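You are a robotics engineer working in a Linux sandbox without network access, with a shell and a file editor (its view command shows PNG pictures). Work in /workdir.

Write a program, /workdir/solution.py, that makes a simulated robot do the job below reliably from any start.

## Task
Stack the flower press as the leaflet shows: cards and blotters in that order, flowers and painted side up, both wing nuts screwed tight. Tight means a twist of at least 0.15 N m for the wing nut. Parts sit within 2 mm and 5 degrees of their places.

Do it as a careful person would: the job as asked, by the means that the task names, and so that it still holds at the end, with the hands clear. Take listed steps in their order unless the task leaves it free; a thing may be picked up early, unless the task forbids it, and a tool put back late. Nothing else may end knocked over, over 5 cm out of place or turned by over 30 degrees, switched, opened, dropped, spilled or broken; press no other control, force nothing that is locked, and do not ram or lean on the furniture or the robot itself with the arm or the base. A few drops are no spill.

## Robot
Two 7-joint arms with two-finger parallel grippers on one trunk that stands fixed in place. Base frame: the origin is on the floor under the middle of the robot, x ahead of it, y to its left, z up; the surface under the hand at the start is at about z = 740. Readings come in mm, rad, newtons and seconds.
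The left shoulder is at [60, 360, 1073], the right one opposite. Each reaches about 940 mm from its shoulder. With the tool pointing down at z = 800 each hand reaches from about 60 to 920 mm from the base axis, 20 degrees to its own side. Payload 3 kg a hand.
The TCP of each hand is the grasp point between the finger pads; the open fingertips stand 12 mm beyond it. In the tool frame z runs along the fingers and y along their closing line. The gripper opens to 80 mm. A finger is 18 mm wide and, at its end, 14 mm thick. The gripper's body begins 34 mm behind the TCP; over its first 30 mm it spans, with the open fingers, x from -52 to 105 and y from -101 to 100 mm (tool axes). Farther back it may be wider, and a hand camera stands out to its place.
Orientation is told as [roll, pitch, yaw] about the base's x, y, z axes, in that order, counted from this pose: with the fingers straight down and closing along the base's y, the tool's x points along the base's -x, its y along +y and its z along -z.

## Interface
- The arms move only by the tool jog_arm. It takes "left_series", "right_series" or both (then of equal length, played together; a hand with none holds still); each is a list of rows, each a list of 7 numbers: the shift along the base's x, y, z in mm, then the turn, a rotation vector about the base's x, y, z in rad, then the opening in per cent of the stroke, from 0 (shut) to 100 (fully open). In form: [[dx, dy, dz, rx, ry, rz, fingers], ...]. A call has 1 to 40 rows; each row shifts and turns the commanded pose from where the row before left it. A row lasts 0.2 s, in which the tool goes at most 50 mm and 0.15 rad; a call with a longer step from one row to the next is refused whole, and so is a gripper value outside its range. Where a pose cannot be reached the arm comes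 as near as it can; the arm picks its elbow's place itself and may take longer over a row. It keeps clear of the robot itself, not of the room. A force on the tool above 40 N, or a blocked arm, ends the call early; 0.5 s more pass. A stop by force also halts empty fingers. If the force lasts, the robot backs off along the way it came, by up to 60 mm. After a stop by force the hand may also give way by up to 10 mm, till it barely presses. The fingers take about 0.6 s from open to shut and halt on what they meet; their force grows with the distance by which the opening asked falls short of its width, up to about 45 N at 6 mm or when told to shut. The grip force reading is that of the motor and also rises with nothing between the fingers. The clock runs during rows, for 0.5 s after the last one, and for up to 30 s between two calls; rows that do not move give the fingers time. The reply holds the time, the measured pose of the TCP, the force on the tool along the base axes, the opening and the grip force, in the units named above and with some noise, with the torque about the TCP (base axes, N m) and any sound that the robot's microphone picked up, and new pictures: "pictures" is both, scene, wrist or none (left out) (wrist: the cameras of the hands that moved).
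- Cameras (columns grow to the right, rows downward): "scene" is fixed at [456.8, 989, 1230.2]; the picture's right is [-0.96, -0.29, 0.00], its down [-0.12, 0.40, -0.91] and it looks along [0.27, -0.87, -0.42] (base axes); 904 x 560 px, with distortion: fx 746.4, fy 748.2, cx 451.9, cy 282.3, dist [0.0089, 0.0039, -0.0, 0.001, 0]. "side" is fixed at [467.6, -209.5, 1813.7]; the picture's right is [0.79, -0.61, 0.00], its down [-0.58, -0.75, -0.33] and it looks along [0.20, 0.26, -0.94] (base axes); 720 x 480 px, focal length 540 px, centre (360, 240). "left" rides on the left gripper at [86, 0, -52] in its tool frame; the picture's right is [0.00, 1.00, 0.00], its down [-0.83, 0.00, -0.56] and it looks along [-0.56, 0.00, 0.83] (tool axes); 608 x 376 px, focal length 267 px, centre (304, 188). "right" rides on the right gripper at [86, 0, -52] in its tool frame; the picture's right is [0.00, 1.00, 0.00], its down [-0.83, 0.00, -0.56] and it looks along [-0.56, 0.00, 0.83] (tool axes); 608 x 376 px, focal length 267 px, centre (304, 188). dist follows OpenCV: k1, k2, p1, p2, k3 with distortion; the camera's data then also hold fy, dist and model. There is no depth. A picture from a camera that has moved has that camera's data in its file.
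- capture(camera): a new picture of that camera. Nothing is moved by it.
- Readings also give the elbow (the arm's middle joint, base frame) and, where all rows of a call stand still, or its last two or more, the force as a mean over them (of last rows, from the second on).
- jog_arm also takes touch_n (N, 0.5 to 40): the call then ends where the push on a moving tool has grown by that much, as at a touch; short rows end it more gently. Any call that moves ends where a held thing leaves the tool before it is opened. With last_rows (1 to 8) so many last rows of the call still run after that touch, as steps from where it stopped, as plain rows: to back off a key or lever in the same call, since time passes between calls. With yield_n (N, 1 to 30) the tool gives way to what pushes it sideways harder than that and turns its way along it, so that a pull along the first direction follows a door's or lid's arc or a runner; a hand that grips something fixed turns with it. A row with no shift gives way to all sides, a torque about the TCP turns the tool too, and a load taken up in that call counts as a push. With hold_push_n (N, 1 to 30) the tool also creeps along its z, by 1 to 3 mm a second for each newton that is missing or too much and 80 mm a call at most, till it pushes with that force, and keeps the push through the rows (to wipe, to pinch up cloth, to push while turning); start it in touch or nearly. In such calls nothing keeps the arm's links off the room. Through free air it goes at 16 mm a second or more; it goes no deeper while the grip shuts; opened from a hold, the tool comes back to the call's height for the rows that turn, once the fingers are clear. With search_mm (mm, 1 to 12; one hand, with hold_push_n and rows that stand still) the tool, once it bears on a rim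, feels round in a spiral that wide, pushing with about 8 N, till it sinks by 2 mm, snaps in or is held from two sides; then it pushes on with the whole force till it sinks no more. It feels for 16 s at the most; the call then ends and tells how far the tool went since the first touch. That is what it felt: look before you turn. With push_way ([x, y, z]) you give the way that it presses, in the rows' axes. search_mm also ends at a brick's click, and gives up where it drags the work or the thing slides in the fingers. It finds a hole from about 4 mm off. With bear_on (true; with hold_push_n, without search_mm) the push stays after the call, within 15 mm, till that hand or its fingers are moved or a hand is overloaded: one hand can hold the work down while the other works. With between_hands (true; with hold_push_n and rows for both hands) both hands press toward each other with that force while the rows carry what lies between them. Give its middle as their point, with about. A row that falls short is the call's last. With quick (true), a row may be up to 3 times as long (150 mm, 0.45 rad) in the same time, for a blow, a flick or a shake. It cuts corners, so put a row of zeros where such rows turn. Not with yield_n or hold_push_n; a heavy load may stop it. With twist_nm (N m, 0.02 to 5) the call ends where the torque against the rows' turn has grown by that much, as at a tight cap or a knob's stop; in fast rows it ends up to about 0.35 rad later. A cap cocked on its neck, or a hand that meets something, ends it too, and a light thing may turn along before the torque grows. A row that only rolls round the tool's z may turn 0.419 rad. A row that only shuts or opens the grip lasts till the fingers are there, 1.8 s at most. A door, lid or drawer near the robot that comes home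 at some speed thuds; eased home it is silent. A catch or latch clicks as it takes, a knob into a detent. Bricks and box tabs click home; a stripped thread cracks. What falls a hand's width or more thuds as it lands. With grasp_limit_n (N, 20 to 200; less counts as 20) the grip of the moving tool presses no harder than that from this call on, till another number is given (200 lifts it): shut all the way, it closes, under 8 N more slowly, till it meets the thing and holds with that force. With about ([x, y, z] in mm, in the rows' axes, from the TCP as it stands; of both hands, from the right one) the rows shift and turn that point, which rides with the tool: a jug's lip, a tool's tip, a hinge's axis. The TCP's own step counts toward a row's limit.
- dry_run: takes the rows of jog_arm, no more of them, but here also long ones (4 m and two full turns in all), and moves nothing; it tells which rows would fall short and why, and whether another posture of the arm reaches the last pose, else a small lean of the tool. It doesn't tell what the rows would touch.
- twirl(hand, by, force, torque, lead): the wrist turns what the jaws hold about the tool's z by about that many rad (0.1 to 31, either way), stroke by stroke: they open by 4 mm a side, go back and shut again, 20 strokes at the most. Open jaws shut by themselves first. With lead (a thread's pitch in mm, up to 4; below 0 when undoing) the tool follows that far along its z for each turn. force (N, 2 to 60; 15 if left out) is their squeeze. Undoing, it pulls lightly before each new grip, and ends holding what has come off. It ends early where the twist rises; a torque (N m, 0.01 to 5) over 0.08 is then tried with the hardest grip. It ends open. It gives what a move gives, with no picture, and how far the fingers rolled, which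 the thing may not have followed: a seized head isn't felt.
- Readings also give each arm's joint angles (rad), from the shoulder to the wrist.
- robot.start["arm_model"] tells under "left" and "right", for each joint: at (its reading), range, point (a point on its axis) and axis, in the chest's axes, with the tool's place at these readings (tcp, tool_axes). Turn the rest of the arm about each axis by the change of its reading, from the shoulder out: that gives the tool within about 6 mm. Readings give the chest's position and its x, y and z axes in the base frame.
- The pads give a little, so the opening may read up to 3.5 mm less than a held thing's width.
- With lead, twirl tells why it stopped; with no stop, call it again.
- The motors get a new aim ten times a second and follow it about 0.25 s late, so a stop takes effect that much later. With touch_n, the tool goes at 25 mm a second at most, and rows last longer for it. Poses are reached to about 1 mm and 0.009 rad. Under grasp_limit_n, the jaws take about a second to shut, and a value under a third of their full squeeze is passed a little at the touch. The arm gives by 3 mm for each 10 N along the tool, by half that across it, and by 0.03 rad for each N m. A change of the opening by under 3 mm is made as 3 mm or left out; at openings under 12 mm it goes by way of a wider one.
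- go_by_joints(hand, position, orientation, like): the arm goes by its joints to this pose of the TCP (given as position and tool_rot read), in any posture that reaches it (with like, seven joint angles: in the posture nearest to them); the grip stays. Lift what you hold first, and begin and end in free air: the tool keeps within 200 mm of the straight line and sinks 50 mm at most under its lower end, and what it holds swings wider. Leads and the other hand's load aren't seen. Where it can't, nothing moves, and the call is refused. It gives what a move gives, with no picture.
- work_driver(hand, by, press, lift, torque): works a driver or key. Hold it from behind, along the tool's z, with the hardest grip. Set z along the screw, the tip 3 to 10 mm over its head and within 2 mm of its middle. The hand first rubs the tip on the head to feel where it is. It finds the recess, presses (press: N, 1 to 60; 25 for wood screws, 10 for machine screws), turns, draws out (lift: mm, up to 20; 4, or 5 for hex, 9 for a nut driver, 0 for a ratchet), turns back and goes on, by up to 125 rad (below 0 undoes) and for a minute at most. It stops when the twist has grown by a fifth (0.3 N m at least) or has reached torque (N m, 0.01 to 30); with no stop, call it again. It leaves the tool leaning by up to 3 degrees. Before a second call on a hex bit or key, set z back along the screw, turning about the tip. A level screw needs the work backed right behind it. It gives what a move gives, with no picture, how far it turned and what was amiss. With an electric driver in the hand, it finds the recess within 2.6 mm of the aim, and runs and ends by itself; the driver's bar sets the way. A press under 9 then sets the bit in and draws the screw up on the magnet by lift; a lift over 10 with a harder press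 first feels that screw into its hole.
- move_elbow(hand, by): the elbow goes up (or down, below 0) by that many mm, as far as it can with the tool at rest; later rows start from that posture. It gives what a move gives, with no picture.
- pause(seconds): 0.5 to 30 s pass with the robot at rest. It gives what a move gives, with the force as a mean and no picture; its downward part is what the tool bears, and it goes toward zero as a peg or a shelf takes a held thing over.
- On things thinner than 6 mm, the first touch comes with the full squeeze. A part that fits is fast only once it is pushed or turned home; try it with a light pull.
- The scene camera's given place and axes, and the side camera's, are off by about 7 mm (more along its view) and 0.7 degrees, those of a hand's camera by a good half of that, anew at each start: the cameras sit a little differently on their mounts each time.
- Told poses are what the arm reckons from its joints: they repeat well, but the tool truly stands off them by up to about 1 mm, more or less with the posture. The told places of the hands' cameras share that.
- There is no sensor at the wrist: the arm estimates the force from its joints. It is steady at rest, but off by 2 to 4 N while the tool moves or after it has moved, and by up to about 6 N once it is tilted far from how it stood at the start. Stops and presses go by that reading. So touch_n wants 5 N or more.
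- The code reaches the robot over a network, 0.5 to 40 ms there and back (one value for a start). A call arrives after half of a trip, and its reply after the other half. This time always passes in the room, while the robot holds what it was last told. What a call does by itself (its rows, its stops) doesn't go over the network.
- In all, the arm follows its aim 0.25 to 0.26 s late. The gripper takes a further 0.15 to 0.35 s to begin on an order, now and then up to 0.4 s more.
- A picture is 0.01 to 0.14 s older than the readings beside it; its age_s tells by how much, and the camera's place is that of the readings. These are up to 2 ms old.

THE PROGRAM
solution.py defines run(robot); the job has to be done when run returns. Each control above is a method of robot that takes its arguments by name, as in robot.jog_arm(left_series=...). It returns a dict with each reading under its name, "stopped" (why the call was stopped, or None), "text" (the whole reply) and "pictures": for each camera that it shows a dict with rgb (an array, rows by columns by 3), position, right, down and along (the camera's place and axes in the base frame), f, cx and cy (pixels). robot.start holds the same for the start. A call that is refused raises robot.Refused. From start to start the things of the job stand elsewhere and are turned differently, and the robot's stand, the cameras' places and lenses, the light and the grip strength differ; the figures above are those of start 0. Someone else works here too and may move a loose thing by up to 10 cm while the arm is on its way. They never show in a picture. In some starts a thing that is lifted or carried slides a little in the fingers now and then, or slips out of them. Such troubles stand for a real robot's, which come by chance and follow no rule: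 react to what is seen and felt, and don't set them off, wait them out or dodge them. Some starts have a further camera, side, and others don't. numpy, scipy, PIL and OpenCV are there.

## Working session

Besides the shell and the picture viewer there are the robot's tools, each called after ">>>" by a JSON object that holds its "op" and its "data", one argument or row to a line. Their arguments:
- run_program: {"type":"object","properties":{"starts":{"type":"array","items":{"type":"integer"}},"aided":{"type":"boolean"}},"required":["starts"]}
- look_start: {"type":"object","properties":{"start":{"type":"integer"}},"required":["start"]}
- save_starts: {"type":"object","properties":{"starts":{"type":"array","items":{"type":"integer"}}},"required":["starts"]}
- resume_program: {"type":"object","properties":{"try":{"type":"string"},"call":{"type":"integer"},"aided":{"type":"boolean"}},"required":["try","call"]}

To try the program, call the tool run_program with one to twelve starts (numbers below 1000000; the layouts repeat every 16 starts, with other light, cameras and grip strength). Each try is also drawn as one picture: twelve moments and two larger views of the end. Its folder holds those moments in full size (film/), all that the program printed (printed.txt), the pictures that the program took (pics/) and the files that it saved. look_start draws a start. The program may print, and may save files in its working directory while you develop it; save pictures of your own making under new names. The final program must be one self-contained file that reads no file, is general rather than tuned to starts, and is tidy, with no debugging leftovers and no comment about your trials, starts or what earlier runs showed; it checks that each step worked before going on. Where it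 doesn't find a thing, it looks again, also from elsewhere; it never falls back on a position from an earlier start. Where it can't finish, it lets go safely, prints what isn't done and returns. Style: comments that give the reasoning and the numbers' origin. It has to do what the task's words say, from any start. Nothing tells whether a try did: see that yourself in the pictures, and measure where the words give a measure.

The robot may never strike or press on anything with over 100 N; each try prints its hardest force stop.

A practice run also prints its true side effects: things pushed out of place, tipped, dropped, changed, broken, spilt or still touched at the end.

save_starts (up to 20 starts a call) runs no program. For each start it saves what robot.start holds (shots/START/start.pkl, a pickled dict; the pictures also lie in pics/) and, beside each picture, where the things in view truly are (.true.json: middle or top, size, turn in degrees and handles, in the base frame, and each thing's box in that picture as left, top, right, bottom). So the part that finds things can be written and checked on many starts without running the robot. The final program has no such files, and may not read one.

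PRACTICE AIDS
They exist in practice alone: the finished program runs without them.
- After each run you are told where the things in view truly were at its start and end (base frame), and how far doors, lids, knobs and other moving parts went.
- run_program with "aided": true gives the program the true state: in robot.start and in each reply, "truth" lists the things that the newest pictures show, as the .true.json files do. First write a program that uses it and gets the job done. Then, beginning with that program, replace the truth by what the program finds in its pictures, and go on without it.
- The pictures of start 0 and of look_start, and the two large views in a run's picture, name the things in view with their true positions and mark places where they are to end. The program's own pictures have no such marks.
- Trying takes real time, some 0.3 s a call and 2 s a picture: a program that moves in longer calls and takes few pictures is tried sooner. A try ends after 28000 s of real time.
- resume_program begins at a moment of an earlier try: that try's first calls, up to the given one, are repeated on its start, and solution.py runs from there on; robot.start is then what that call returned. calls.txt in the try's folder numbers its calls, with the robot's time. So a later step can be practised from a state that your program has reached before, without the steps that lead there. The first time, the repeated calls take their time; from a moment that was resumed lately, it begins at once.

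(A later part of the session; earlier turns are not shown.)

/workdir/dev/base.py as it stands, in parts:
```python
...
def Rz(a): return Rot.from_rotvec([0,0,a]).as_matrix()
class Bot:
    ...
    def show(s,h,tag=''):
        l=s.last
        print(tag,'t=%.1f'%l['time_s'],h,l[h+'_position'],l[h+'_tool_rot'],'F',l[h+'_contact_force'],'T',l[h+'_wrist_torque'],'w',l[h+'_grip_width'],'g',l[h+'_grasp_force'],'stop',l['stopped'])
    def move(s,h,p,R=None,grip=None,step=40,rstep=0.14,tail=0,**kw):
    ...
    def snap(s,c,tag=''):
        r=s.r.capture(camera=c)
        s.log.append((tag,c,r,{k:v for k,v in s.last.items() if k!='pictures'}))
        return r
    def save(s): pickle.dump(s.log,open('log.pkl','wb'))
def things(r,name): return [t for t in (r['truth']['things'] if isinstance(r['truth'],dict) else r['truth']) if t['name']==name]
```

```bash
cd /workdir; ls runs/003_start0 runs/003_start0/pics; grep -v "^\[{" runs/003_start0/printed.txt | cut -c1-220 | head -90 | grep -v "^right_\|^chest"; cat runs/003_start0/calls.txt | cut -c1-150 | head -8; cat > dev/mont.py <<'E'
import cv2,sys,numpy as np
def mont(files,out,cols=3,scale=1.0):
    ims=[cv2.imread(f) if isinstance(f,str) else f for f in files]
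    h,w=ims[0].shape[:2]; w=int(w*scale); h=int(h*scale)
    ims=[cv2.resize(i,(w,h),interpolation=cv2.INTER_AREA if scale<1 else cv2.INTER_CUBIC) for i in ims]
    while len(ims)%cols: ims.append(np.zeros_like(ims[0]))
    cv2.imwrite(out,np.vstack([np.hstack(ims[i:i+cols]) for i in range(0,len(ims),cols)]))
if __name__=='__main__': mont(sys.argv[4:],sys.argv[1],int(sys.argv[2]),float(sys.argv[3]))
E
python3 dev/mont.py /tmp/a.png 3 1 $(ls runs/003_start0/pics/*left.png | grep -v 000_ | head -12)
```

```text
runs/003_start0:
calls.txt
film
film.png
log.pkl
pics
printed.txt
solution.py

runs/003_start0/pics:
000_left.json
000_left.png
000_right.json
000_right.png
000_scene.json
000_scene.png
000_side.json
000_side.png
002_left.json
002_left.png
004_left.json
004_left.png
006_left.json
006_left.png
009_left.json
009_left.png
011_left.json
011_left.png
013_left.json
013_left.png
017_left.json
017_left.png
019_left.json
019_left.png
022_left.json
022_left.png
025_left.json
025_left.png
027_left.json
027_left.png
029_left.json
029_left.png
032_left.json
032_left.png
033_scene.json
033_scene.png
036_left.json
036_left.png
 t=2.5 left [631.4, 133.6, 900.0] [-0.003, 0.004, -1.169] F [0.4, 0.8, 1.0] T [0.09, 0.01, 0.1] w 80.0 g 0.2 stop None
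time_s: 2.5
left_position: [631.4, 133.6, 900.0]
left_tool_rot: [-0.003, 0.004, -1.169]
left_contact_force: [0.4, 0.8, 1.0]
left_wrist_torque: [0.09, 0.01, 0.1]
left_grip_width: 80.0
left_grasp_force: 0.2
left_joint angles: [0.14, 0.428, 0.25, 1.965, -0.147, 0.771, -0.695]
left_elbow: [258.9, 311.0, 1327.1]
left joints allow a turn about the tool's z of: [3.491, -2.967]
taken dict_keys(['stopped', 'text', 'taken', 'truth', 'pictures'])
 t=3.5 left [631.4, 133.8, 820.8] [-0.002, 0.002, -1.167] F [-0.1, 0.2, 2.5] T [-0.05, -0.22, 0.13] w 80.0 g 0.1 stop None
 t=4.4 left [600.2, 207.5, 820.1] [0.002, -0.002, -1.171] F [-0.7, 1.3, 1.3] T [-0.04, -0.22, 0.06] w 80.0 g 0.0 stop None
 t=6.7 left [736.5, 38.9, 830.2] [0.002, 0.0, 0.004] F [-1.1, 1.8, 2.4] T [-0.15, -0.23, -0.17] w 80.0 g 0.0 stop None
 t=7.8 left [736.1, 39.3, 769.7] [0.002, -0.002, 0.002] F [0.6, 0.5, 2.5] T [-0.28, -0.04, 0.04] w 80.0 g 0.1 stop None
 t=10.3 left [736.6, 38.9, 769.8] [0.002, 0.0, -1.4] F [0.6, 0.7, 0.3] T [-0.08, 0.15, 0.06] w 80.0 g 0.1 stop None
 t=13.8 left [594.2, 378.7, 850.0] [0.0, -0.002, -1.379] F [-0.3, -1.1, 0.3] T [-0.01, -0.14, 0.13] w 68.1 g 0.2 stop None
 t=14.7 left [594.1, 379.3, 790.3] [-0.002, 0.0, -1.379] F [1.8, -1.2, 1.7] T [-0.06, 0.07, 0.0] w 68.1 g 0.1 stop None
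 t=15.8 left [594.5, 378.6, 761.2] [-0.002, 0.0, -1.379] F [1.0, -1.6, 2.4] T [0.08, 0.26, -0.11] w 68.1 g 0.1 stop None
 t=17.9 left [594.6, 378.8, 761.7] [-0.002, 0.0, -1.379] F [0.9, -1.7, 1.6] T [0.04, 0.19, 0.1] w 53.4 g 17.3 stop None
time_s: 17.9
left_position: [594.6, 378.8, 761.7]
left_tool_rot: [-0.002, 0.0, -1.379]
left_contact_force: [0.9, -1.7, 1.6]
left_mean force: [0.88, -1.51, 1.87]
left_wrist_torque: [0.04, 0.19, 0.1]
left_grip_width: 53.4
left_grasp_force: 17.3
left_joint angles: [-0.236, 0.559, 0.169, 2.229, -0.25, 0.372, -1.236]
left_elbow: [293.0, 402.0, 1298.0]
left joints allow a turn about the tool's z of: [2.967, -4.189]
 t=19.5 left [594.4, 379.1, 829.4] [-0.002, 0.0, -1.379] F [0.4, 0.1, 1.1] T [0.08, -0.01, -0.01] w 53.4 g 16.9 stop None
 t=21.4 left [631.0, 134.0, 829.6] [0.005, 0.002, -1.169] F [0.7, 0.4, 0.1] T [-0.19, -0.06, 0.11] w 53.4 g 17.0 stop None
 t=22.2 left [631.6, 133.8, 810.3] [0.005, -0.002, -1.171] F [-0.1, -2.1, 1.9] T [0.13, -0.2, 0.02] w 53.4 g 17.8 stop None
 t=25.3 left [631.3, 133.5, 785.4] [0.003, 0.0, -1.171] F [-1.2, -1.0, 2.2] T [0.09, -0.16, 0.04] w 53.4 g 17.3 stop None
time_s: 25.3
left_position: [631.3, 133.5, 785.4]
left_tool_rot: [0.003, 0.0, -1.171]
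left_contact_force: [-1.2, -1.0, 2.2]
left_wrist_torque: [0.09, -0.16, 0.04]
left_grip_width: 53.4
left_grasp_force: 17.3
left_joint angles: [0.161, 0.656, 0.213, 1.946, -0.251, 0.562, -0.627]
left_elbow: [310.9, 301.9, 1273.9]
left joints allow a turn about the tool's z of: [3.491, -3.491]
 t=27.1 left [631.3, 133.5, 785.2] [-0.005, 0.002, -1.172] F [-1.3, -1.4, 2.3] T [0.09, -0.08, 0.06] w 68.3 g 0.0 stop None
1 2.5 s jog_arm
2 2.5 s capture
3 3.5 s jog_arm
4 3.5 s capture
5 4.4 s jog_arm
6 4.4 s capture
7 6.7 s jog_arm
8 6.7 s capture
```

View /tmp/a.png

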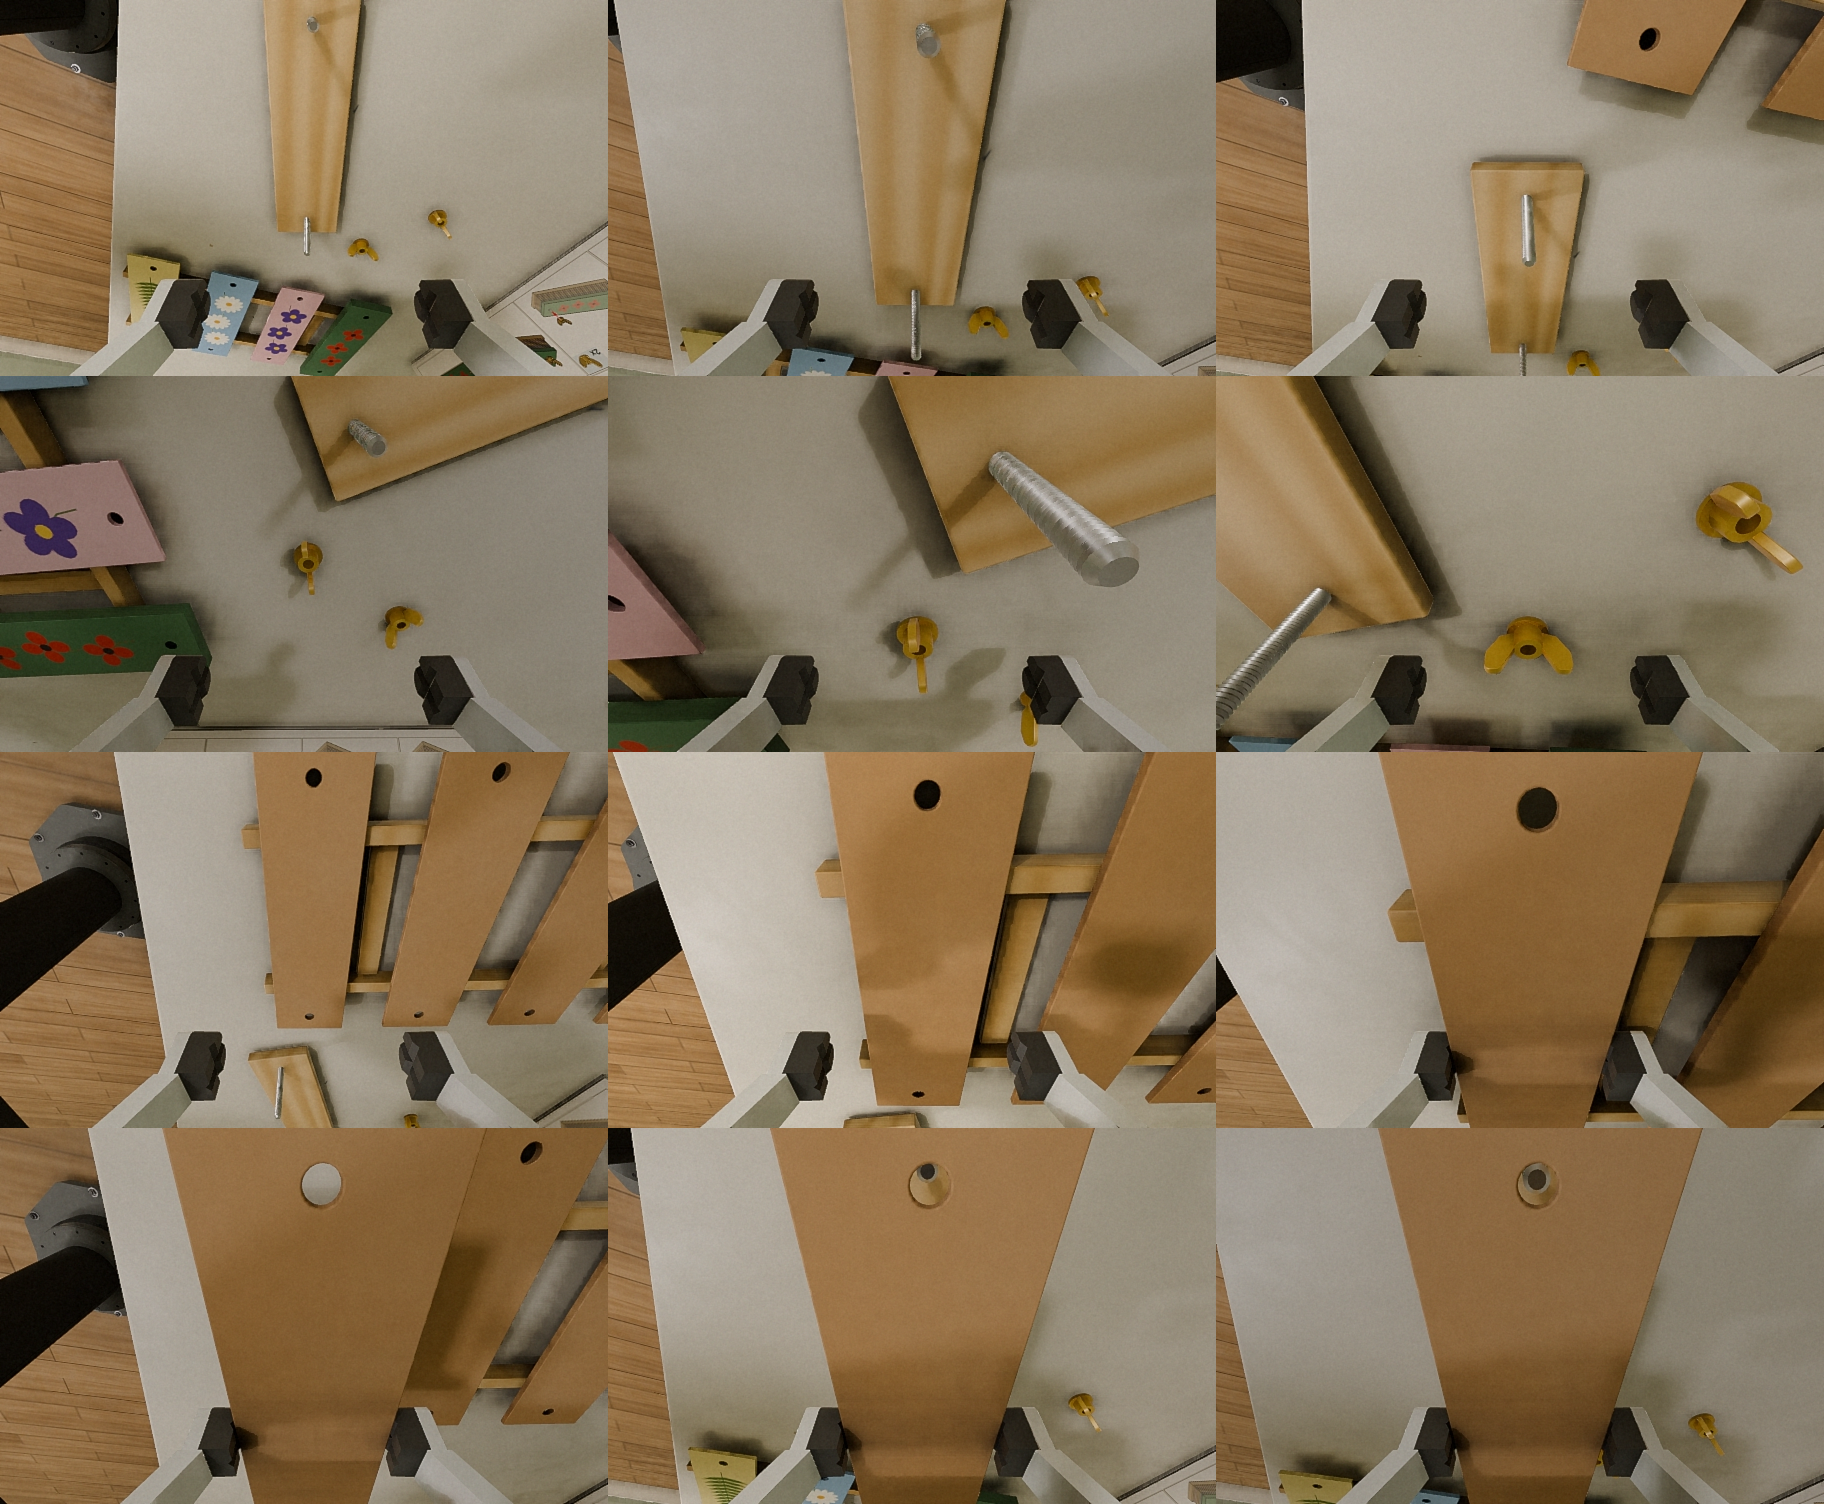

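```bash
cd /workdir; cat > dev/e2.py <<'E'
def run(robot):
    b=Bot(robot)
    st=robot.start
    base=things(st,'press base')[0]; cards=sorted(things(st,'press card'),key=lambda t:t['centre'][0])
    order=[cards[0],things(st,'pansy blotter')[0],cards[1],things(st,'fern blotter')[0],cards[2],things(st,'daisy blotter')[0],cards[3],things(st,'top board')[0]]
    park={'left':[520,330,920],'right':[520,-350,920]}
    b.move('right',park['right'],Rz(np.pi/2))
    h='left'
    by=np.radians(base['yaw']-180); bc=np.array(base['centre'])
    b.move(h,[bc[0],bc[1],850],Rz(by),grip=100); b.move(h,[bc[0],bc[1],754],step=15)
    b.move(h,b.cmd[h][0],grip=0,grasp_limit_n=30,tail=2); b.show(h,'base held')
    b.move(h,[bc[0],bc[1],785],step=15); P=np.array([560,-20.])
    b.move(h,[*P,785],Rz(-np.pi/2),step=25); b.move(h,[*P,754],step=8,tail=2); b.show(h,'base down')
    b.move(h,b.cmd[h][0],grip=100,tail=3); b.move(h,[*P,850]); r=b.snap(h,'base'); print(things(r,'press base'))
    top=752
    for t in order:
        h='left' if t['name']=='press card' else 'right'
        c=np.array(t['centre']); y=np.radians(t['yaw']+(0 if h=='left' else 180))
        b.move(h,[c[0],c[1],830],Rz(y),grip=85,tail=1); b.snap(h,'pre '+t['name'])
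        b.move(h,[c[0],c[1],761],step=15,tail=1)
        b.move(h,b.cmd[h][0],grip=0,grasp_limit_n=20,tail=2); b.show(h,'held '+t['name'])
        b.move(h,[c[0],c[1],825],step=15)
        s=1 if h=='left' else -1
        b.move(h,[P[0]-55,P[1],825],Rz(-s*np.pi/2),tail=2); b.snap(h,'beside '+t['name'])
        b.move(h,[*P,810],step=15,tail=2); b.show(h,'above'); b.snap(h,'above '+t['name'])
        b.move(h,[*P,top+13.5],step=4,touch_n=8); b.show(h,'down')
        b.move(h,b.cmd[h][0],grip=85,tail=3); print(b.last['text'][-200:] if 'sound' in b.last['text'] else '')
        b.move(h,[*P,840],tail=1); r=b.snap(h,'after '+t['name']); print([(x['name'],x['centre'],x['yaw'],x['foot_top_z']) for x in things(r,t['name'])+things(r,'press base') if abs(x['centre'][1]-P[1])<50])
        top+=t['size'][2]
        b.move(h,park[h])
    b.snap('scene')
    b.save()
E
cat dev/base.py dev/e2.py > solution.py
python3 - <<'E'
import pickle,numpy as np
from scipy.spatial.transform import Rotation as Rot
np.set_printoptions(precision=2,suppress=True)
for s in range(6):
    d=pickle.load(open(f'/workdir/shots/{s}/start.pkl','rb'))
    for h in('left','right'):
        p=d['pictures'][h]; R=Rot.from_euler('xyz',d[h+'_tool_rot']).as_matrix()@np.diag([-1.,1,-1])
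        print(s,h,R.T@(p['position']-d[h+'_position']),(R.T@np.array([p['right'],p['along']]).T).T.ravel()*100)
E
```

```text
0 left [ 85.6    0.63 -51.3 ] [ -0.01 100.    -0.07 -56.35   0.06  82.61]
0 right [ 87.7  -0.5 -52.1] [ -0.09 100.    -0.09 -56.31   0.03  82.65]
1 left [ 86.5   -0.87 -51.2 ] [  0.21 100.    -0.1  -56.22   0.2   82.7 ]
1 right [ 86.     0.63 -51.8 ] [  0.17 100.    -0.09 -56.29   0.17  82.66]
2 left [ 86.3   0.7 -51.4] [  0.18 100.    -0.09 -56.07   0.18  82.8 ]
2 right [ 86.9  -1.2 -51.8] [  0.06 100.    -0.08 -56.13   0.1   82.76]
3 left [ 87.2   0.9 -51.3] [  0.1  100.    -0.03 -56.32   0.08  82.63]
3 right [ 85.3   -1.07 -51.9 ] [  0.21 100.    -0.03 -56.36   0.14  82.6 ]
4 left [ 87.3   0.7 -51.2] [ -0.15 100.    -0.2  -56.14   0.08  82.75]
4 right [ 85.6   -1.1  -51.93] [ -0.13 100.    -0.15 -56.23   0.06  82.71]
5 left [ 85.6   0.3 -51.3] [  0.16 100.     0.04 -56.22   0.06  82.69]
5 right [ 87.8  -0.7 -51.8] [  0.22 100.     0.03 -56.18   0.1   82.73]
```

>>> {"op": "run_program", "data": {
  "starts": [1],
  "aided": true
}}

```text
start 1: the program ran to its end; ended at 175 s after 123 calls; force stops 0; side effects: none; picture: runs/004_start1/film.png
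truly, at the start (base frame, mm): press base middle [572.0, 36.0, 768.0], turned 58.0 degrees; press card middle [511.0, 277.0, 756.0], turned -97.0 degrees; pansy blotter middle [659.0, -284.0, 755.0], turned -91.0 degrees; press card middle [597.0, 269.0, 756.0], turned -96.0 degrees; fern blotter middle [487.0, -276.0, 755.0], turned -92.0 degrees; press card middle [682.0, 260.0, 756.0], turned -95.0 degrees; daisy blotter middle [573.0, -280.0, 755.0], turned -94.0 degrees; press card middle [768.0, 252.0, 756.0], turned -94.0 degrees; top board middle [745.0, -288.0, 759.0], turned -93.0 degrees; wing nut middle [659.0, -126.0, 750.0], turned 10.0 degrees; wing nut middle [734.0, -1.0, 750.0], turned -102.0 degrees; drying rest middle [616.0, -282.0, 747.0], turned -93.0 degrees; drying rest middle [640.0, 265.0, 747.0], turned -96.0 degrees
truly, at the end (base frame, mm): press base middle [569.0, 36.0, 768.0], turned 58.0 degrees; press card middle [556.0, -20.0, 754.0], turned -90.0 degrees; pansy blotter middle [555.0, -20.0, 757.0], turned -90.0 degrees; press card middle [560.0, -20.0, 761.0], turned -90.0 degrees; fern blotter middle [560.0, -21.0, 764.0], turned -90.0 degrees; press card middle [560.0, -20.0, 767.0], turned -90.0 degrees; daisy blotter middle [561.0, -20.0, 771.0], turned -90.0 degrees; press card middle [560.0, -20.0, 774.0], turned -90.0 degrees; top board middle [562.0, -21.0, 781.0], turned -90.0 degrees; wing nut middle [659.0, -126.0, 750.0], turned 10.0 degrees; wing nut middle [734.0, -1.0, 750.0], turned -102.0 degrees; drying rest middle [616.0, -282.0, 747.0], turned -93.0 degrees; drying rest middle [640.0, 265.0, 747.0], turned -96.0 degrees
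53.3 g 18.7 stop None
above t=88.9 right [560.9, -20.6, 809.0] [0.002, 0.0, 1.571] F [0.5, -1.5, -2.0] T [-0.06, 0.1, -0.12] w 53.3 g 19.5 stop None
down t=91.3 right [560.9, -20.3, 776.2] [0.002, 0.0, 1.571] F [0.2, -2.4, 1.4] T [0.22, 0.12, -0.09] w 53.3 g 18.3 stop None

[('fern blotter', [560.0, -20.0, 764.0], -90.0, [763.0, 766.0])]
held press card t=102.7 left [681.8, 260.8, 760.6] [0.0, 0.0, -1.656] F [0.6, 0.8, -2.1] T [-0.17, 0.15, -0.11] w 52.9 g 20.1 stop None
above t=108.7 left [559.5, -18.9, 808.5] [0.0, 0.0, -1.569] F [0.1, 1.8, -1.1] T [-0.35, 0.08, -0.07] w 52.9 g 20.2 stop None
down t=110.9 left [560.0, -19.3, 778.3] [0.0, 0.0, -1.569] F [-0.5, 0.3, -0.8] T [-0.13, -0.06, 0.03] w 52.9 g 19.5 stop None

[('press card', [556.0, -20.0, 754.0], -90.0, [752.0, 756.0]), ('press card', [560.0, -20.0, 761.0], -90.0, [759.0, 763.0]), ('press card', [560.0, -20.0, 768.0], -90.0, [766.0, 770.0])]
held daisy blotter t=122.1 right [574.1, -281.4, 760.3] [0.004, -0.002, 1.503] F [0.3, -1.4, 0.0] T [0.08, 0.16, 0.05] w 53.3 g 19.2 stop None
above t=127.7 right [561.5, -21.5, 809.6] [0.002, -0.002, 1.571] F [0.4, -0.1, -0.1] T [-0.1, -0.02, -0.09] w 53.3 g 19.7 stop None
down t=129.7 right [561.6, -21.0, 783.2] [0.002, -0.002, 1.571] F [-1.0, -0.7, 0.0] T [0.04, -0.01, -0.08] w 53.3 g 19.3 stop None

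[('daisy blotter', [561.0, -20.0, 771.0], -90.0, [770.0, 773.0])]
held press card t=142.0 left [767.4, 252.6, 759.7] [0.0, 0.003, -1.642] F [0.3, 0.3, -0.3] T [-0.03, 0.0, -0.01] w 52.9 g 19.5 stop None
above t=148.2 left [560.0, -19.0, 808.3] [0.004, 0.002, -1.571] F [0.3, 0.9, -0.8] T [-0.06, 0.04, -0.06] w 52.9 g 20.1 stop None
down t=150.0 left [560.2, -19.1, 785.3] [0.004, 0.002, -1.571] F [-0.8, -0.8, 0.1] T [0.17, -0.13, 0.05] w 52.9 g 19.6 stop None

[('press card', [556.0, -20.0, 754.0], -90.0, [752.0, 756.0]), ('press card', [560.0, -20.0, 761.0], -90.0, [759.0, 763.0]), ('press card', [560.0, -20.0, 768.0], -90.0, [766.0, 770.0]), ('press card', [560.0, -20.0, 775.0], -90.0, [773.0, 777.0])]
held top board t=162.5 right [746.7, -289.5, 760.2] [0.005, -0.002, 1.522] F [1.4, -1.6, -1.1] T [0.11, 0.3, -0.12] w 55.4 g 20.6 stop None
above t=168.6 right [561.4, -21.2, 809.1] [0.002, -0.002, 1.572] F [2.2, -1.4, -0.6] T [0.07, 0.28, 0.02] w 55.4 g 20.8 stop None
down t=170.1 right [562.1, -21.3, 790.0] [0.002, -0.003, 1.572] F [-0.2, -1.2, -0.5] T [0.05, -0.01, -0.04] w 55.4 g 20.3 stop None

[('top board', [562.0, -21.0, 781.0], -90.0, [776.0, 786.0])]
```

```bash
cd /workdir; ls runs; cut -c1-230 runs/*_start1/printed.txt | grep -v '^$'; tail -2 runs/*_start1/calls.txt
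```

```text
003_start0
004_start1
base held t=10.6 left [571.3, 35.9, 753.5] [-0.002, 0.002, -2.127] F [-1.1, -0.3, -1.2] T [-0.02, -0.23, 0.06] w 59.8 g 30.5 stop None
base down t=15.1 left [560.1, -19.6, 764.3] [0.004, 0.0, -1.576] F [-7.9, 7.6, 22.1] T [-0.07, 0.09, 0.1] w 0.0 g 1.6 stop None
[{'name': 'press base', 'centre': [570.0, 37.0, 768.0], 'size': [200.0, 60.0, 57.0], 'yaw': 58.0, 'tilt': 0, 'foot_top_z': [740.0, 797.0]}]
held press card t=24.6 left [511.3, 276.6, 760.8] [0.002, 0.0, -1.697] F [-0.6, 0.7, -0.9] T [-0.13, -0.03, 0.15] w 53.3 g 20.0 stop None
above t=30.6 left [559.7, -19.9, 809.4] [0.0, 0.002, -1.569] F [-1.5, 2.1, -0.4] T [-0.36, -0.16, 0.03] w 53.3 g 19.2 stop None
down t=33.6 left [559.8, -20.0, 765.1] [0.0, 0.002, -1.569] F [-0.2, 0.8, -1.1] T [-0.17, -0.12, -0.05] w 53.3 g 18.9 stop None
[('press card', [559.0, -20.0, 754.0], -90.0, [752.0, 756.0])]
held pansy blotter t=44.4 right [658.3, -284.2, 761.1] [0.002, -0.004, 1.551] F [0.5, -1.5, 0.0] T [0.13, 0.02, 0.05] w 53.3 g 20.4 stop None
above t=50.2 right [560.1, -20.1, 809.6] [0.004, 0.0, 1.574] F [-0.9, -1.9, -0.6] T [0.23, -0.11, -0.08] w 53.3 g 19.6 stop None
down t=52.9 right [559.6, -20.1, 768.9] [0.004, 0.0, 1.574] F [0.2, -1.3, 0.8] T [0.06, 0.09, -0.03] w 53.3 g 20.1 stop None
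[('pansy blotter', [558.0, -20.0, 757.0], -90.0, [756.0, 759.0])]
held press card t=63.4 left [596.6, 269.0, 760.5] [0.002, 0.002, -1.675] F [0.1, 1.2, 0.3] T [-0.21, 0.03, -0.01] w 53.3 g 19.8 stop None
above t=69.2 left [559.6, -19.2, 809.6] [0.002, 0.002, -1.573] F [-1.1, 0.5, -1.5] T [-0.09, -0.04, -0.02] w 53.3 g 19.2 stop None
down t=71.7 left [560.3, -19.5, 771.4] [0.002, 0.002, -1.573] F [-0.9, 0.2, 1.0] T [-0.01, -0.08, 0.11] w 53.3 g 19.5 stop None
[('press card', [556.0, -20.0, 754.0], -90.0, [752.0, 756.0]), ('press card', [560.0, -20.0, 761.0], -90.0, [759.0, 763.0])]
held fern blotter t=83.3 right [487.7, -276.5, 760.8] [0.003, 0.003, 1.534] F [0.9, -1.4, -0.3] T [0.07, 0.04, -0.03] w 53.3 g 18.7 stop None
above t=88.9 right [560.9, -20.6, 809.0] [0.002, 0.0, 1.571] F [0.5, -1.5, -2.0] T [-0.06, 0.1, -0.12] w 53.3 g 19.5 stop None
down t=91.3 right [560.9, -20.3, 776.2] [0.002, 0.0, 1.571] F [0.2, -2.4, 1.4] T [0.22, 0.12, -0.09] w 53.3 g 18.3 stop None
[('fern blotter', [560.0, -20.0, 764.0], -90.0, [763.0, 766.0])]
held press card t=102.7 left [681.8, 260.8, 760.6] [0.0, 0.0, -1.656] F [0.6, 0.8, -2.1] T [-0.17, 0.15, -0.11] w 52.9 g 20.1 stop None
above t=108.7 left [559.5, -18.9, 808.5] [0.0, 0.0, -1.569] F [0.1, 1.8, -1.1] T [-0.35, 0.08, -0.07] w 52.9 g 20.2 stop None
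down t=110.9 left [560.0, -19.3, 778.3] [0.0, 0.0, -1.569] F [-0.5, 0.3, -0.8] T [-0.13, -0.06, 0.03] w 52.9 g 19.5 stop None
[('press card', [556.0, -20.0, 754.0], -90.0, [752.0, 756.0]), ('press card', [560.0, -20.0, 761.0], -90.0, [759.0, 763.0]), ('press card', [560.0, -20.0, 768.0], -90.0, [766.0, 770.0])]
held daisy blotter t=122.1 right [574.1, -281.4, 760.3] [0.004, -0.002, 1.503] F [0.3, -1.4, 0.0] T [0.08, 0.16, 0.05] w 53.3 g 19.2 stop None
above t=127.7 right [561.5, -21.5, 809.6] [0.002, -0.002, 1.571] F [0.4, -0.1, -0.1] T [-0.1, -0.02, -0.09] w 53.3 g 19.7 stop None
down t=129.7 right [561.6, -21.0, 783.2] [0.002, -0.002, 1.571] F [-1.0, -0.7, 0.0] T [0.04, -0.01, -0.08] w 53.3 g 19.3 stop None
[('daisy blotter', [561.0, -20.0, 771.0], -90.0, [770.0, 773.0])]
held press card t=142.0 left [767.4, 252.6, 759.7] [0.0, 0.003, -1.642] F [0.3, 0.3, -0.3] T [-0.03, 0.0, -0.01] w 52.9 g 19.5 stop None
above t=148.2 left [560.0, -19.0, 808.3] [0.004, 0.002, -1.571] F [0.3, 0.9, -0.8] T [-0.06, 0.04, -0.06] w 52.9 g 20.1 stop None
down t=150.0 left [560.2, -19.1, 785.3] [0.004, 0.002, -1.571] F [-0.8, -0.8, 0.1] T [0.17, -0.13, 0.05] w 52.9 g 19.6 stop None
[('press card', [556.0, -20.0, 754.0], -90.0, [752.0, 756.0]), ('press card', [560.0, -20.0, 761.0], -90.0, [759.0, 763.0]), ('press card', [560.0, -20.0, 768.0], -90.0, [766.0, 770.0]), ('press card', [560.0, -20.0, 775.0], -90.0
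held top board t=162.5 right [746.7, -289.5, 760.2] [0.005, -0.002, 1.522] F [1.4, -1.6, -1.1] T [0.11, 0.3, -0.12] w 55.4 g 20.6 stop None
above t=168.6 right [561.4, -21.2, 809.1] [0.002, -0.002, 1.572] F [2.2, -1.4, -0.6] T [0.07, 0.28, 0.02] w 55.4 g 20.8 stop None
down t=170.1 right [562.1, -21.3, 790.0] [0.002, -0.003, 1.572] F [-0.2, -1.2, -0.5] T [0.05, -0.01, -0.04] w 55.4 g 20.3 stop None
[('top board', [562.0, -21.0, 781.0], -90.0, [776.0, 786.0])]
122 175.3 s jog_arm
123 175.3 s capture
```

```bash
cd /workdir; head -12 runs/004_start1/calls.txt; python3 - <<'E'
import pickle,numpy as np
from scipy.spatial.transform import Rotation as Rot
np.set_printoptions(precision=2,suppress=True)
for run in ['003_start0','004_start1']:
  for tag,h,r,d in pickle.load(open(f'/workdir/runs/{run}/log.pkl','rb'))[:16]:
    if h=='scene': continue
    p=r['pictures'][h]; R=Rot.from_euler('xyz',d[h+'_tool_rot']).as_matrix()@np.diag([-1.,1,-1])
    print(tag[:12].ljust(12),h[0],d[h+'_position'],d[h+'_tool_rot'][2],R.T@(p['position']-d[h+'_position']),(R.T@np.array([p['right'],p['along']]).T).T.ravel()[[0,2,3,4]]*100,p['age_s'])
E
python3 -c "
import cv2
im=cv2.imread('/workdir/runs/004_start1/film.png'); print(im.shape)"
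```

```text
1 3.0 s jog_arm
2 6.7 s jog_arm
3 8.7 s jog_arm
4 10.6 s jog_arm
5 12.0 s jog_arm
6 13.3 s jog_arm
7 15.1 s jog_arm
8 17.4 s jog_arm
9 18.6 s jog_arm
10 18.6 s capture
11 20.9 s jog_arm
12 21.0 s capture
base         l [631.4, 133.6, 900.0] -1.169 [ 86.81   1.11 -51.26] [ -0.11  -0.08 -56.23  -0.  ] 0.045
base         l [631.4, 133.8, 820.8] -1.167 [ 86.23   0.92 -51.23] [ -0.13  -0.1  -56.16  -0.  ] 0.053
base         l [600.2, 207.5, 820.1] -1.171 [ 86.63   1.14 -51.37] [ -0.02  -0.12 -56.21   0.09] 0.051
nut          l [736.5, 38.9, 830.2] 0.004 [ 85.6    0.44 -51.3 ] [ -0.    -0.1  -56.4    0.08] 0.052
nut          l [736.1, 39.3, 769.7] 0.002 [ 85.7    0.77 -50.87] [ -0.13  -0.12 -56.35   0.03] 0.044
nut          l [736.6, 38.9, 769.8] -1.4 [ 86.77   0.66 -51.  ] [ -0.01  -0.02 -56.19   0.01] 0.045
card         l [594.2, 378.7, 850.0] -1.379 [ 86.55   0.73 -50.97] [ -0.12  -0.16 -56.16   0.06] 0.034
card         l [594.1, 379.3, 790.3] -1.379 [ 86.79   0.96 -51.4 ] [ -0.01  -0.2  -56.11   0.16] 0.032
held         l [594.6, 378.8, 761.7] -1.379 [ 86.71   0.84 -51.6 ] [ -0.02  -0.2  -56.1    0.15] 0.045
held         l [594.4, 379.1, 829.4] -1.379 [ 86.69   0.94 -51.5 ] [ -0.    -0.1  -56.1    0.07] 0.054
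held         l [631.0, 134.0, 829.6] -1.169 [ 86.73   1.21 -51.12] [ -0.11  -0.05 -56.22  -0.02] 0.031
held         l [631.6, 133.8, 810.3] -1.171 [ 86.71   1.11 -51.07] [ -0.04  -0.14 -56.08   0.09] 0.039
held         l [631.3, 133.5, 785.4] -1.171 [ 86.68   1.06 -51.4 ] [ -0.07  -0.26 -56.19   0.18] 0.051
             l [631.5, 134.2, 864.8] -1.168 [ 86.58   1.07 -50.98] [ -0.12  -0.05 -56.12  -0.02] 0.045
base         l [559.6, -19.5, 849.3] -1.576 [ 85.4   -0.04 -51.5 ] [  0.13  -0.07 -56.18   0.13] 0.038
pre press ca l [511.0, 276.9, 829.7] -1.695 [ 85.65  -0.18 -51.57] [  0.02  -0.   -56.18   0.01] 0.04
beside press l [504.7, -20.2, 824.4] -1.569 [ 85.8   -0.14 -51.23] [  0.09   0.1  -56.17  -0.04] 0.038
above press  l [559.7, -19.9, 809.4] -1.569 [ 85.6   -0.35 -51.53] [  0.09  -0.1  -56.16   0.13] 0.028
after press  l [560.1, -19.7, 839.6] -1.569 [ 85.8   -0.25 -51.43] [  0.1   -0.08 -56.13   0.12] 0.038
pre pansy bl r [657.8, -284.4, 829.8] 1.553 [ 85.59  -0.52 -52.04] [  0.04   0.02 -56.27   0.01] 0.024
beside pansy r [504.7, -20.4, 825.0] 1.574 [ 85.3   -0.52 -52.  ] [  0.14   0.11 -56.35  -0.  ] 0.018
above pansy  r [560.1, -20.1, 809.6] 1.574 [ 85.4   -0.42 -52.2 ] [  0.14   0.09 -56.3    0.01] 0.018
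after pansy  r [559.9, -20.5, 839.5] 1.574 [ 85.4   -0.62 -52.1 ] [  0.18   0.09 -56.34   0.03] 0.017
pre press ca l [597.0, 268.9, 829.3] -1.675 [ 85.76   0.   -51.36] [ -0.02   0.02 -56.25  -0.03] 0.033
beside press l [504.8, -19.5, 824.7] -1.573 [ 85.5   -0.39 -51.53] [  0.09  -0.04 -56.22   0.09] 0.027
above press  l [559.6, -19.2, 809.6] -1.573 [ 85.7   -0.29 -51.13] [  0.07  -0.03 -56.19   0.07] 0.027
after press  l [559.8, -18.9, 839.2] -1.573 [ 85.5   -0.49 -51.4 ] [  0.13  -0.05 -56.09   0.11] 0.025
pre fern blo r [487.4, -276.5, 829.7] 1.534 [ 85.49  -0.48 -52.15] [ -0.04  -0.03 -56.29   0.01] 0.03
beside fern  r [505.8, -20.1, 824.5] 1.571 [ 85.6   -0.48 -51.8 ] [  0.01   0.01 -56.36   0.  ] 0.044
above fern b r [560.9, -20.6, 809.0] 1.571 [ 85.1   -0.78 -52.2 ] [  0.1   -0.04 -56.31   0.09] 0.044
(1000, 1280, 3)
```

View /workdir/runs/004_start1/film.png

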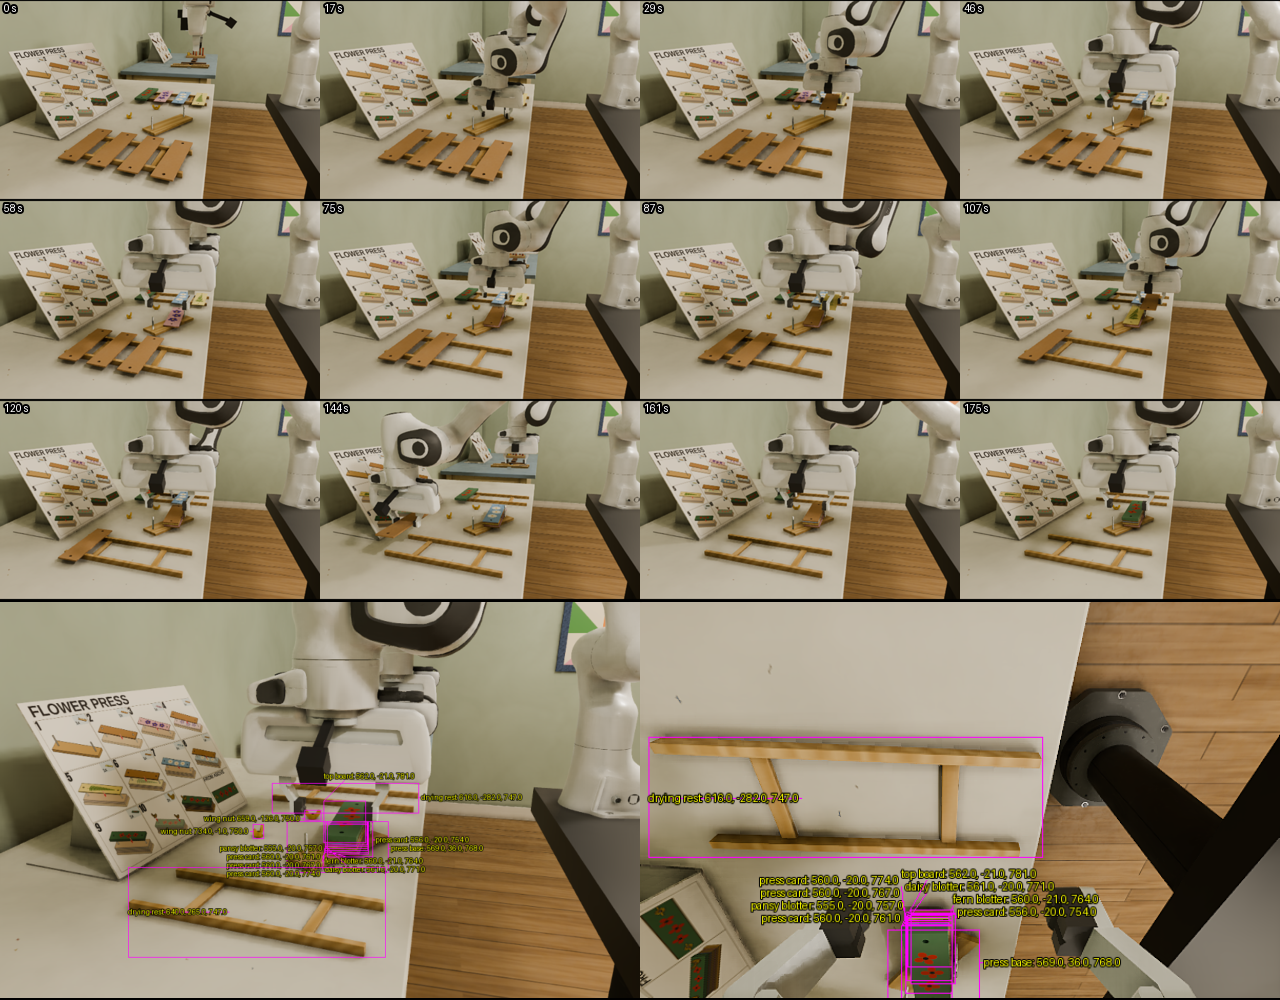

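```bash
cd /workdir; python3 - <<'E'
s=open('dev/e2.py').read()
old=s[s.index("    b.move(h,[bc[0],bc[1],850],Rz(by),grip=100)"):s.index("    b.move(h,[*P,785]")]
new='''    P=np.array([560,-20.])
    for k in range(3):
        b.move(h,[bc[0],bc[1],850],Rz(by),grip=100); b.move(h,[bc[0],bc[1],754],step=15)
        b.move(h,b.cmd[h][0],grip=0,grasp_limit_n=30,tail=2); b.show(h,'base held')
        b.move(h,[bc[0],bc[1],785],step=15); b.show(h,'base lifted'); print(b.last['text'].split('chest axes')[1])
        if b.last[h+'_grip_width']>50: break
        base=things(b.snap(h),'press base')[0]; print(base); by=np.radians(base['yaw']-180); bc=np.array(base['centre'])
'''
s=s.replace(old,new).replace("print(b.last['text'][-200:] if 'sound' in b.last['text'] else '')","")
s=s.replace("b.move(h,[*P,785],Rz(-np.pi/2),step=25);","b.move(h,[*P,785],Rz(-np.pi/2),step=25); b.show(h,'carried');")
s=s.replace("b.show(h,'held '+t['name'])","").replace("b.show(h,'above'); b.snap(h,'above '+t['name'])","")
open('dev/e2.py','w').write(s)
E
cat dev/base.py dev/e2.py > solution.py
```

```text
(no output)
```

>>> {"op": "run_program", "data": {
  "starts": [1],
  "aided": true
}}

```text
start 1: the program ran to its end; ended at 171 s after 115 calls; force stops 0; side effects: none; picture: runs/005_start1/film.png
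truly, at the start (base frame, mm): press base middle [572.0, 36.0, 768.0], turned 58.0 degrees; press card middle [511.0, 277.0, 756.0], turned -97.0 degrees; pansy blotter middle [659.0, -284.0, 755.0], turned -91.0 degrees; press card middle [597.0, 269.0, 756.0], turned -96.0 degrees; fern blotter middle [487.0, -276.0, 755.0], turned -92.0 degrees; press card middle [682.0, 260.0, 756.0], turned -95.0 degrees; daisy blotter middle [573.0, -280.0, 755.0], turned -94.0 degrees; press card middle [768.0, 252.0, 756.0], turned -94.0 degrees; top board middle [745.0, -288.0, 759.0], turned -93.0 degrees; wing nut middle [659.0, -126.0, 750.0], turned 10.0 degrees; wing nut middle [734.0, -1.0, 750.0], turned -102.0 degrees; drying rest middle [616.0, -282.0, 747.0], turned -93.0 degrees; drying rest middle [640.0, 265.0, 747.0], turned -96.0 degrees
truly, at the end (base frame, mm): press base middle [559.0, -20.0, 768.0], turned 90.0 degrees; press card middle [559.0, -20.0, 754.0], turned -90.0 degrees; pansy blotter middle [559.0, -19.0, 757.0], turned -90.0 degrees; press card middle [560.0, -20.0, 761.0], turned -90.0 degrees; fern blotter middle [560.0, -20.0, 764.0], turned -90.0 degrees; press card middle [559.0, -19.0, 767.0], turned -90.0 degrees; daisy blotter middle [563.0, -244.0, 755.0], turned -94.0 degrees; press card middle [559.0, -20.0, 771.0], turned -90.0 degrees; top board middle [560.0, -20.0, 778.0], turned -90.0 degrees; wing nut middle [659.0, -126.0, 750.0], turned 10.0 degrees; wing nut middle [734.0, -1.0, 750.0], turned -102.0 degrees; drying rest middle [616.0, -282.0, 747.0], turned -93.0 degrees; drying rest middle [640.0, 265.0, 747.0], turned -96.0 degrees
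top_z': [740.0, 797.0]}]
down t=32.6 left [559.2, -19.7, 764.6] [0.0, -0.003, -1.569] F [0.2, 1.4, -0.4] T [-0.12, 0.04, 0.19] w 53.3 g 19.1 stop None
[('press card', [559.0, -19.0, 754.0], -90.0, [752.0, 756.0]), ('press base', [560.0, -19.0, 768.0], 91.0, [740.0, 797.0])]
down t=51.9 right [560.0, -20.1, 768.6] [0.003, 0.0, 1.571] F [0.1, -0.9, 0.0] T [0.03, -0.04, -0.06] w 53.3 g 19.7 stop None
[('pansy blotter', [559.0, -18.0, 757.0], -90.0, [756.0, 759.0]), ('press base', [560.0, -19.0, 768.0], 90.0, [740.0, 797.0])]
down t=70.8 left [559.7, -19.3, 771.4] [0.0, -0.004, -1.569] F [-2.2, 0.8, 2.1] T [-0.05, -0.27, 0.01] w 53.3 g 19.6 stop None
[('press card', [559.0, -20.0, 754.0], -90.0, [752.0, 756.0]), ('press card', [560.0, -20.0, 761.0], -90.0, [759.0, 763.0]), ('press base', [560.0, -20.0, 768.0], 90.0, [740.0, 797.0])]
down t=88.5 right [561.4, -20.1, 803.0] [-0.003, 0.0, 1.572] F [1.7, -1.9, -0.1] T [0.07, 0.13, -0.14] w 52.9 g 19.3 stop stopped in row 4 (right hand): the force on the tool changed by as much as was asked; the commanded pose now lies on the row's line, as far along as the tool got
[('fern blotter', [560.0, -20.0, 764.0], -90.0, [763.0, 766.0]), ('press base', [560.0, -20.0, 768.0], 90.0, [740.0, 797.0])]
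down t=107.1 left [559.5, -20.3, 778.4] [0.0, -0.002, -1.573] F [-0.3, 0.7, -0.7] T [-0.12, 0.09, 0.09] w 52.9 g 19.5 stop None
[('press card', [559.0, -20.0, 754.0], -90.0, [752.0, 756.0]), ('press card', [560.0, -20.0, 761.0], -90.0, [759.0, 763.0]), ('press card', [559.0, -19.0, 768.0], -90.0, [766.0, 770.0]), ('press base', [560.0, -20.0, 768.0], 90.0, [740.0, 797.0])]
down t=126.1 right [560.1, -19.7, 783.8] [0.005, 0.004, 1.527] F [0.9, -1.5, 0.1] T [0.11, 0.02, 0.06] w 0.0 g 8.6 stop None
[('press base', [560.0, -20.0, 768.0], 90.0, [740.0, 797.0])]
down t=146.1 left [558.8, -19.4, 784.6] [0.004, -0.009, -1.566] F [1.3, 1.0, -0.8] T [-0.11, 0.07, 0.09] w 53.3 g 19.4 stop None
[('press card', [559.0, -20.0, 754.0], -90.0, [752.0, 756.0]), ('press card', [560.0, -20.0, 761.0], -90.0, [759.0, 763.0]), ('press card', [559.0, -19.0, 768.0], -90.0, [766.0, 770.0]), ('press card', [559.0, -20.0, 772.0], -90.0, [770.0, 774.0]), ('press base', [559.0, -20.0, 768.0], 90.0, [740.0, 797.0])]
down t=165.4 right [559.8, -20.5, 790.6] [-0.002, 0.0, 1.566] F [0.1, -2.5, 0.0] T [0.3, 0.05, 0.0] w 55.8 g 19.0 stop None
[('top board', [560.0, -20.0, 778.0], -90.0, [773.0, 783.0]), ('press base', [559.0, -20.0, 768.0], 90.0, [740.0, 797.0])]
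```

```bash
cd /workdir; ls runs; cut -c1-230 runs/005_start1/printed.txt | grep -v '^$' | head -14; tail -2 runs/005_start1/calls.txt
```

```text
003_start0
004_start1
005_start1
base held t=10.6 left [571.4, 35.8, 753.5] [0.002, 0.001, -2.129] F [-2.1, 1.8, 1.5] T [-0.19, -0.04, -0.12] w 59.8 g 30.7 stop None
base lifted t=11.7 left [571.2, 35.9, 784.1] [0.002, 0.0, -2.129] F [0.1, 1.4, -3.8] T [-0.17, 0.02, -0.02] w 59.8 g 30.2 stop None
: [[1.0, 0.0, -0.0001], [0.0, 1.0, 0.0], [0.0001, 0.0, 1.0]]
carried t=13.1 left [560.1, -20.7, 784.4] [0.002, 0.0, -1.574] F [1.3, 0.6, -1.8] T [-0.1, 0.24, 0.09] w 59.8 g 30.2 stop None
base down t=14.8 left [559.8, -20.2, 753.4] [0.002, -0.002, -1.567] F [-0.4, 0.7, 1.6] T [0.21, 0.09, 0.04] w 59.8 g 30.5 stop None
[{'name': 'press base', 'centre': [560.0, -19.0, 768.0], 'size': [200.0, 60.0, 57.0], 'yaw': 91.0, 'tilt': 0, 'foot_top_z': [740.0, 797.0]}]
down t=32.6 left [559.2, -19.7, 764.6] [0.0, -0.003, -1.569] F [0.2, 1.4, -0.4] T [-0.12, 0.04, 0.19] w 53.3 g 19.1 stop None
[('press card', [559.0, -19.0, 754.0], -90.0, [752.0, 756.0]), ('press base', [560.0, -19.0, 768.0], 91.0, [740.0, 797.0])]
down t=51.9 right [560.0, -20.1, 768.6] [0.003, 0.0, 1.571] F [0.1, -0.9, 0.0] T [0.03, -0.04, -0.06] w 53.3 g 19.7 stop None
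[('pansy blotter', [559.0, -18.0, 757.0], -90.0, [756.0, 759.0]), ('press base', [560.0, -19.0, 768.0], 90.0, [740.0, 797.0])]
down t=70.8 left [559.7, -19.3, 771.4] [0.0, -0.004, -1.569] F [-2.2, 0.8, 2.1] T [-0.05, -0.27, 0.01] w 53.3 g 19.6 stop None
[('press card', [559.0, -20.0, 754.0], -90.0, [752.0, 756.0]), ('press card', [560.0, -20.0, 761.0], -90.0, [759.0, 763.0]), ('press base', [560.0, -20.0, 768.0], 90.0, [740.0, 797.0])]
down t=88.5 right [561.4, -20.1, 803.0] [-0.003, 0.0, 1.572] F [1.7, -1.9, -0.1] T [0.07, 0.13, -0.14] w 52.9 g 19.3 stop stopped in row 4 (right hand): the force on the tool changed by as much as was asked; the commanded pose now
[('fern blotter', [560.0, -20.0, 764.0], -90.0, [763.0, 766.0]), ('press base', [560.0, -20.0, 768.0], 90.0, [740.0, 797.0])]
114 171.4 s jog_arm
115 171.4 s capture
```

```bash
cd /workdir; python3 - <<'E'
import cv2,numpy as np
a=cv2.imread('runs/003_start0/pics/013_left.png'); b=cv2.imread('runs/003_start0/pics/011_left.png')
cr=[a[225:315,255:375],a[100:205,460:600],b[230:320,250:370]]
cv2.imwrite('/tmp/a.png',np.hstack([cv2.resize(c,(480,360),interpolation=cv2.INTER_CUBIC) for c in cr]))
E
cat > dev/e3.py <<'E'
def run(robot):
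    b=Bot(robot); b.grip={'left':85.,'right':85.}
    h='left'; n=np.array([734,-1.]); y=np.radians(-102); B=np.array([559.5,60.])
    b.move('right',[540,-250,900],Rz(np.pi/2))
    b.move(h,[*n,830],Rz(y),grip=50); b.move(h,[*n,775],step=20,tail=1); b.snap(h,'nut')
    b.move(h,[*n,757],step=8,tail=1); b.snap(h,'nut')
    b.move(h,b.cmd[h][0],grip=0,grasp_limit_n=30,tail=2); b.show(h,'nut held'); b.snap(h,'held')
    b.move(h,[*n,830],step=15,tail=1); b.show(h,'lifted'); r=b.snap(h,'held'); print(things(r,'wing nut'))
    b.move(h,[*B,830],Rz(-np.pi/2),tail=2); b.show(h,'above');r=b.snap(h,'held'); print(things(r,'wing nut'))
    b.move(h,[*B,818],step=6,tail=2); b.show(h,'above');r=b.snap(h,'held'); print(things(r,'wing nut'))
    b.move(h,[*B,803],step=1,touch_n=5); b.show(h,'touch');r=b.snap(h,'held'); print(things(r,'wing nut'))
    b.snap('scene')
    b.save()
E
cat dev/base.py dev/e3.py > solution.py
```

```text
(no output)
```

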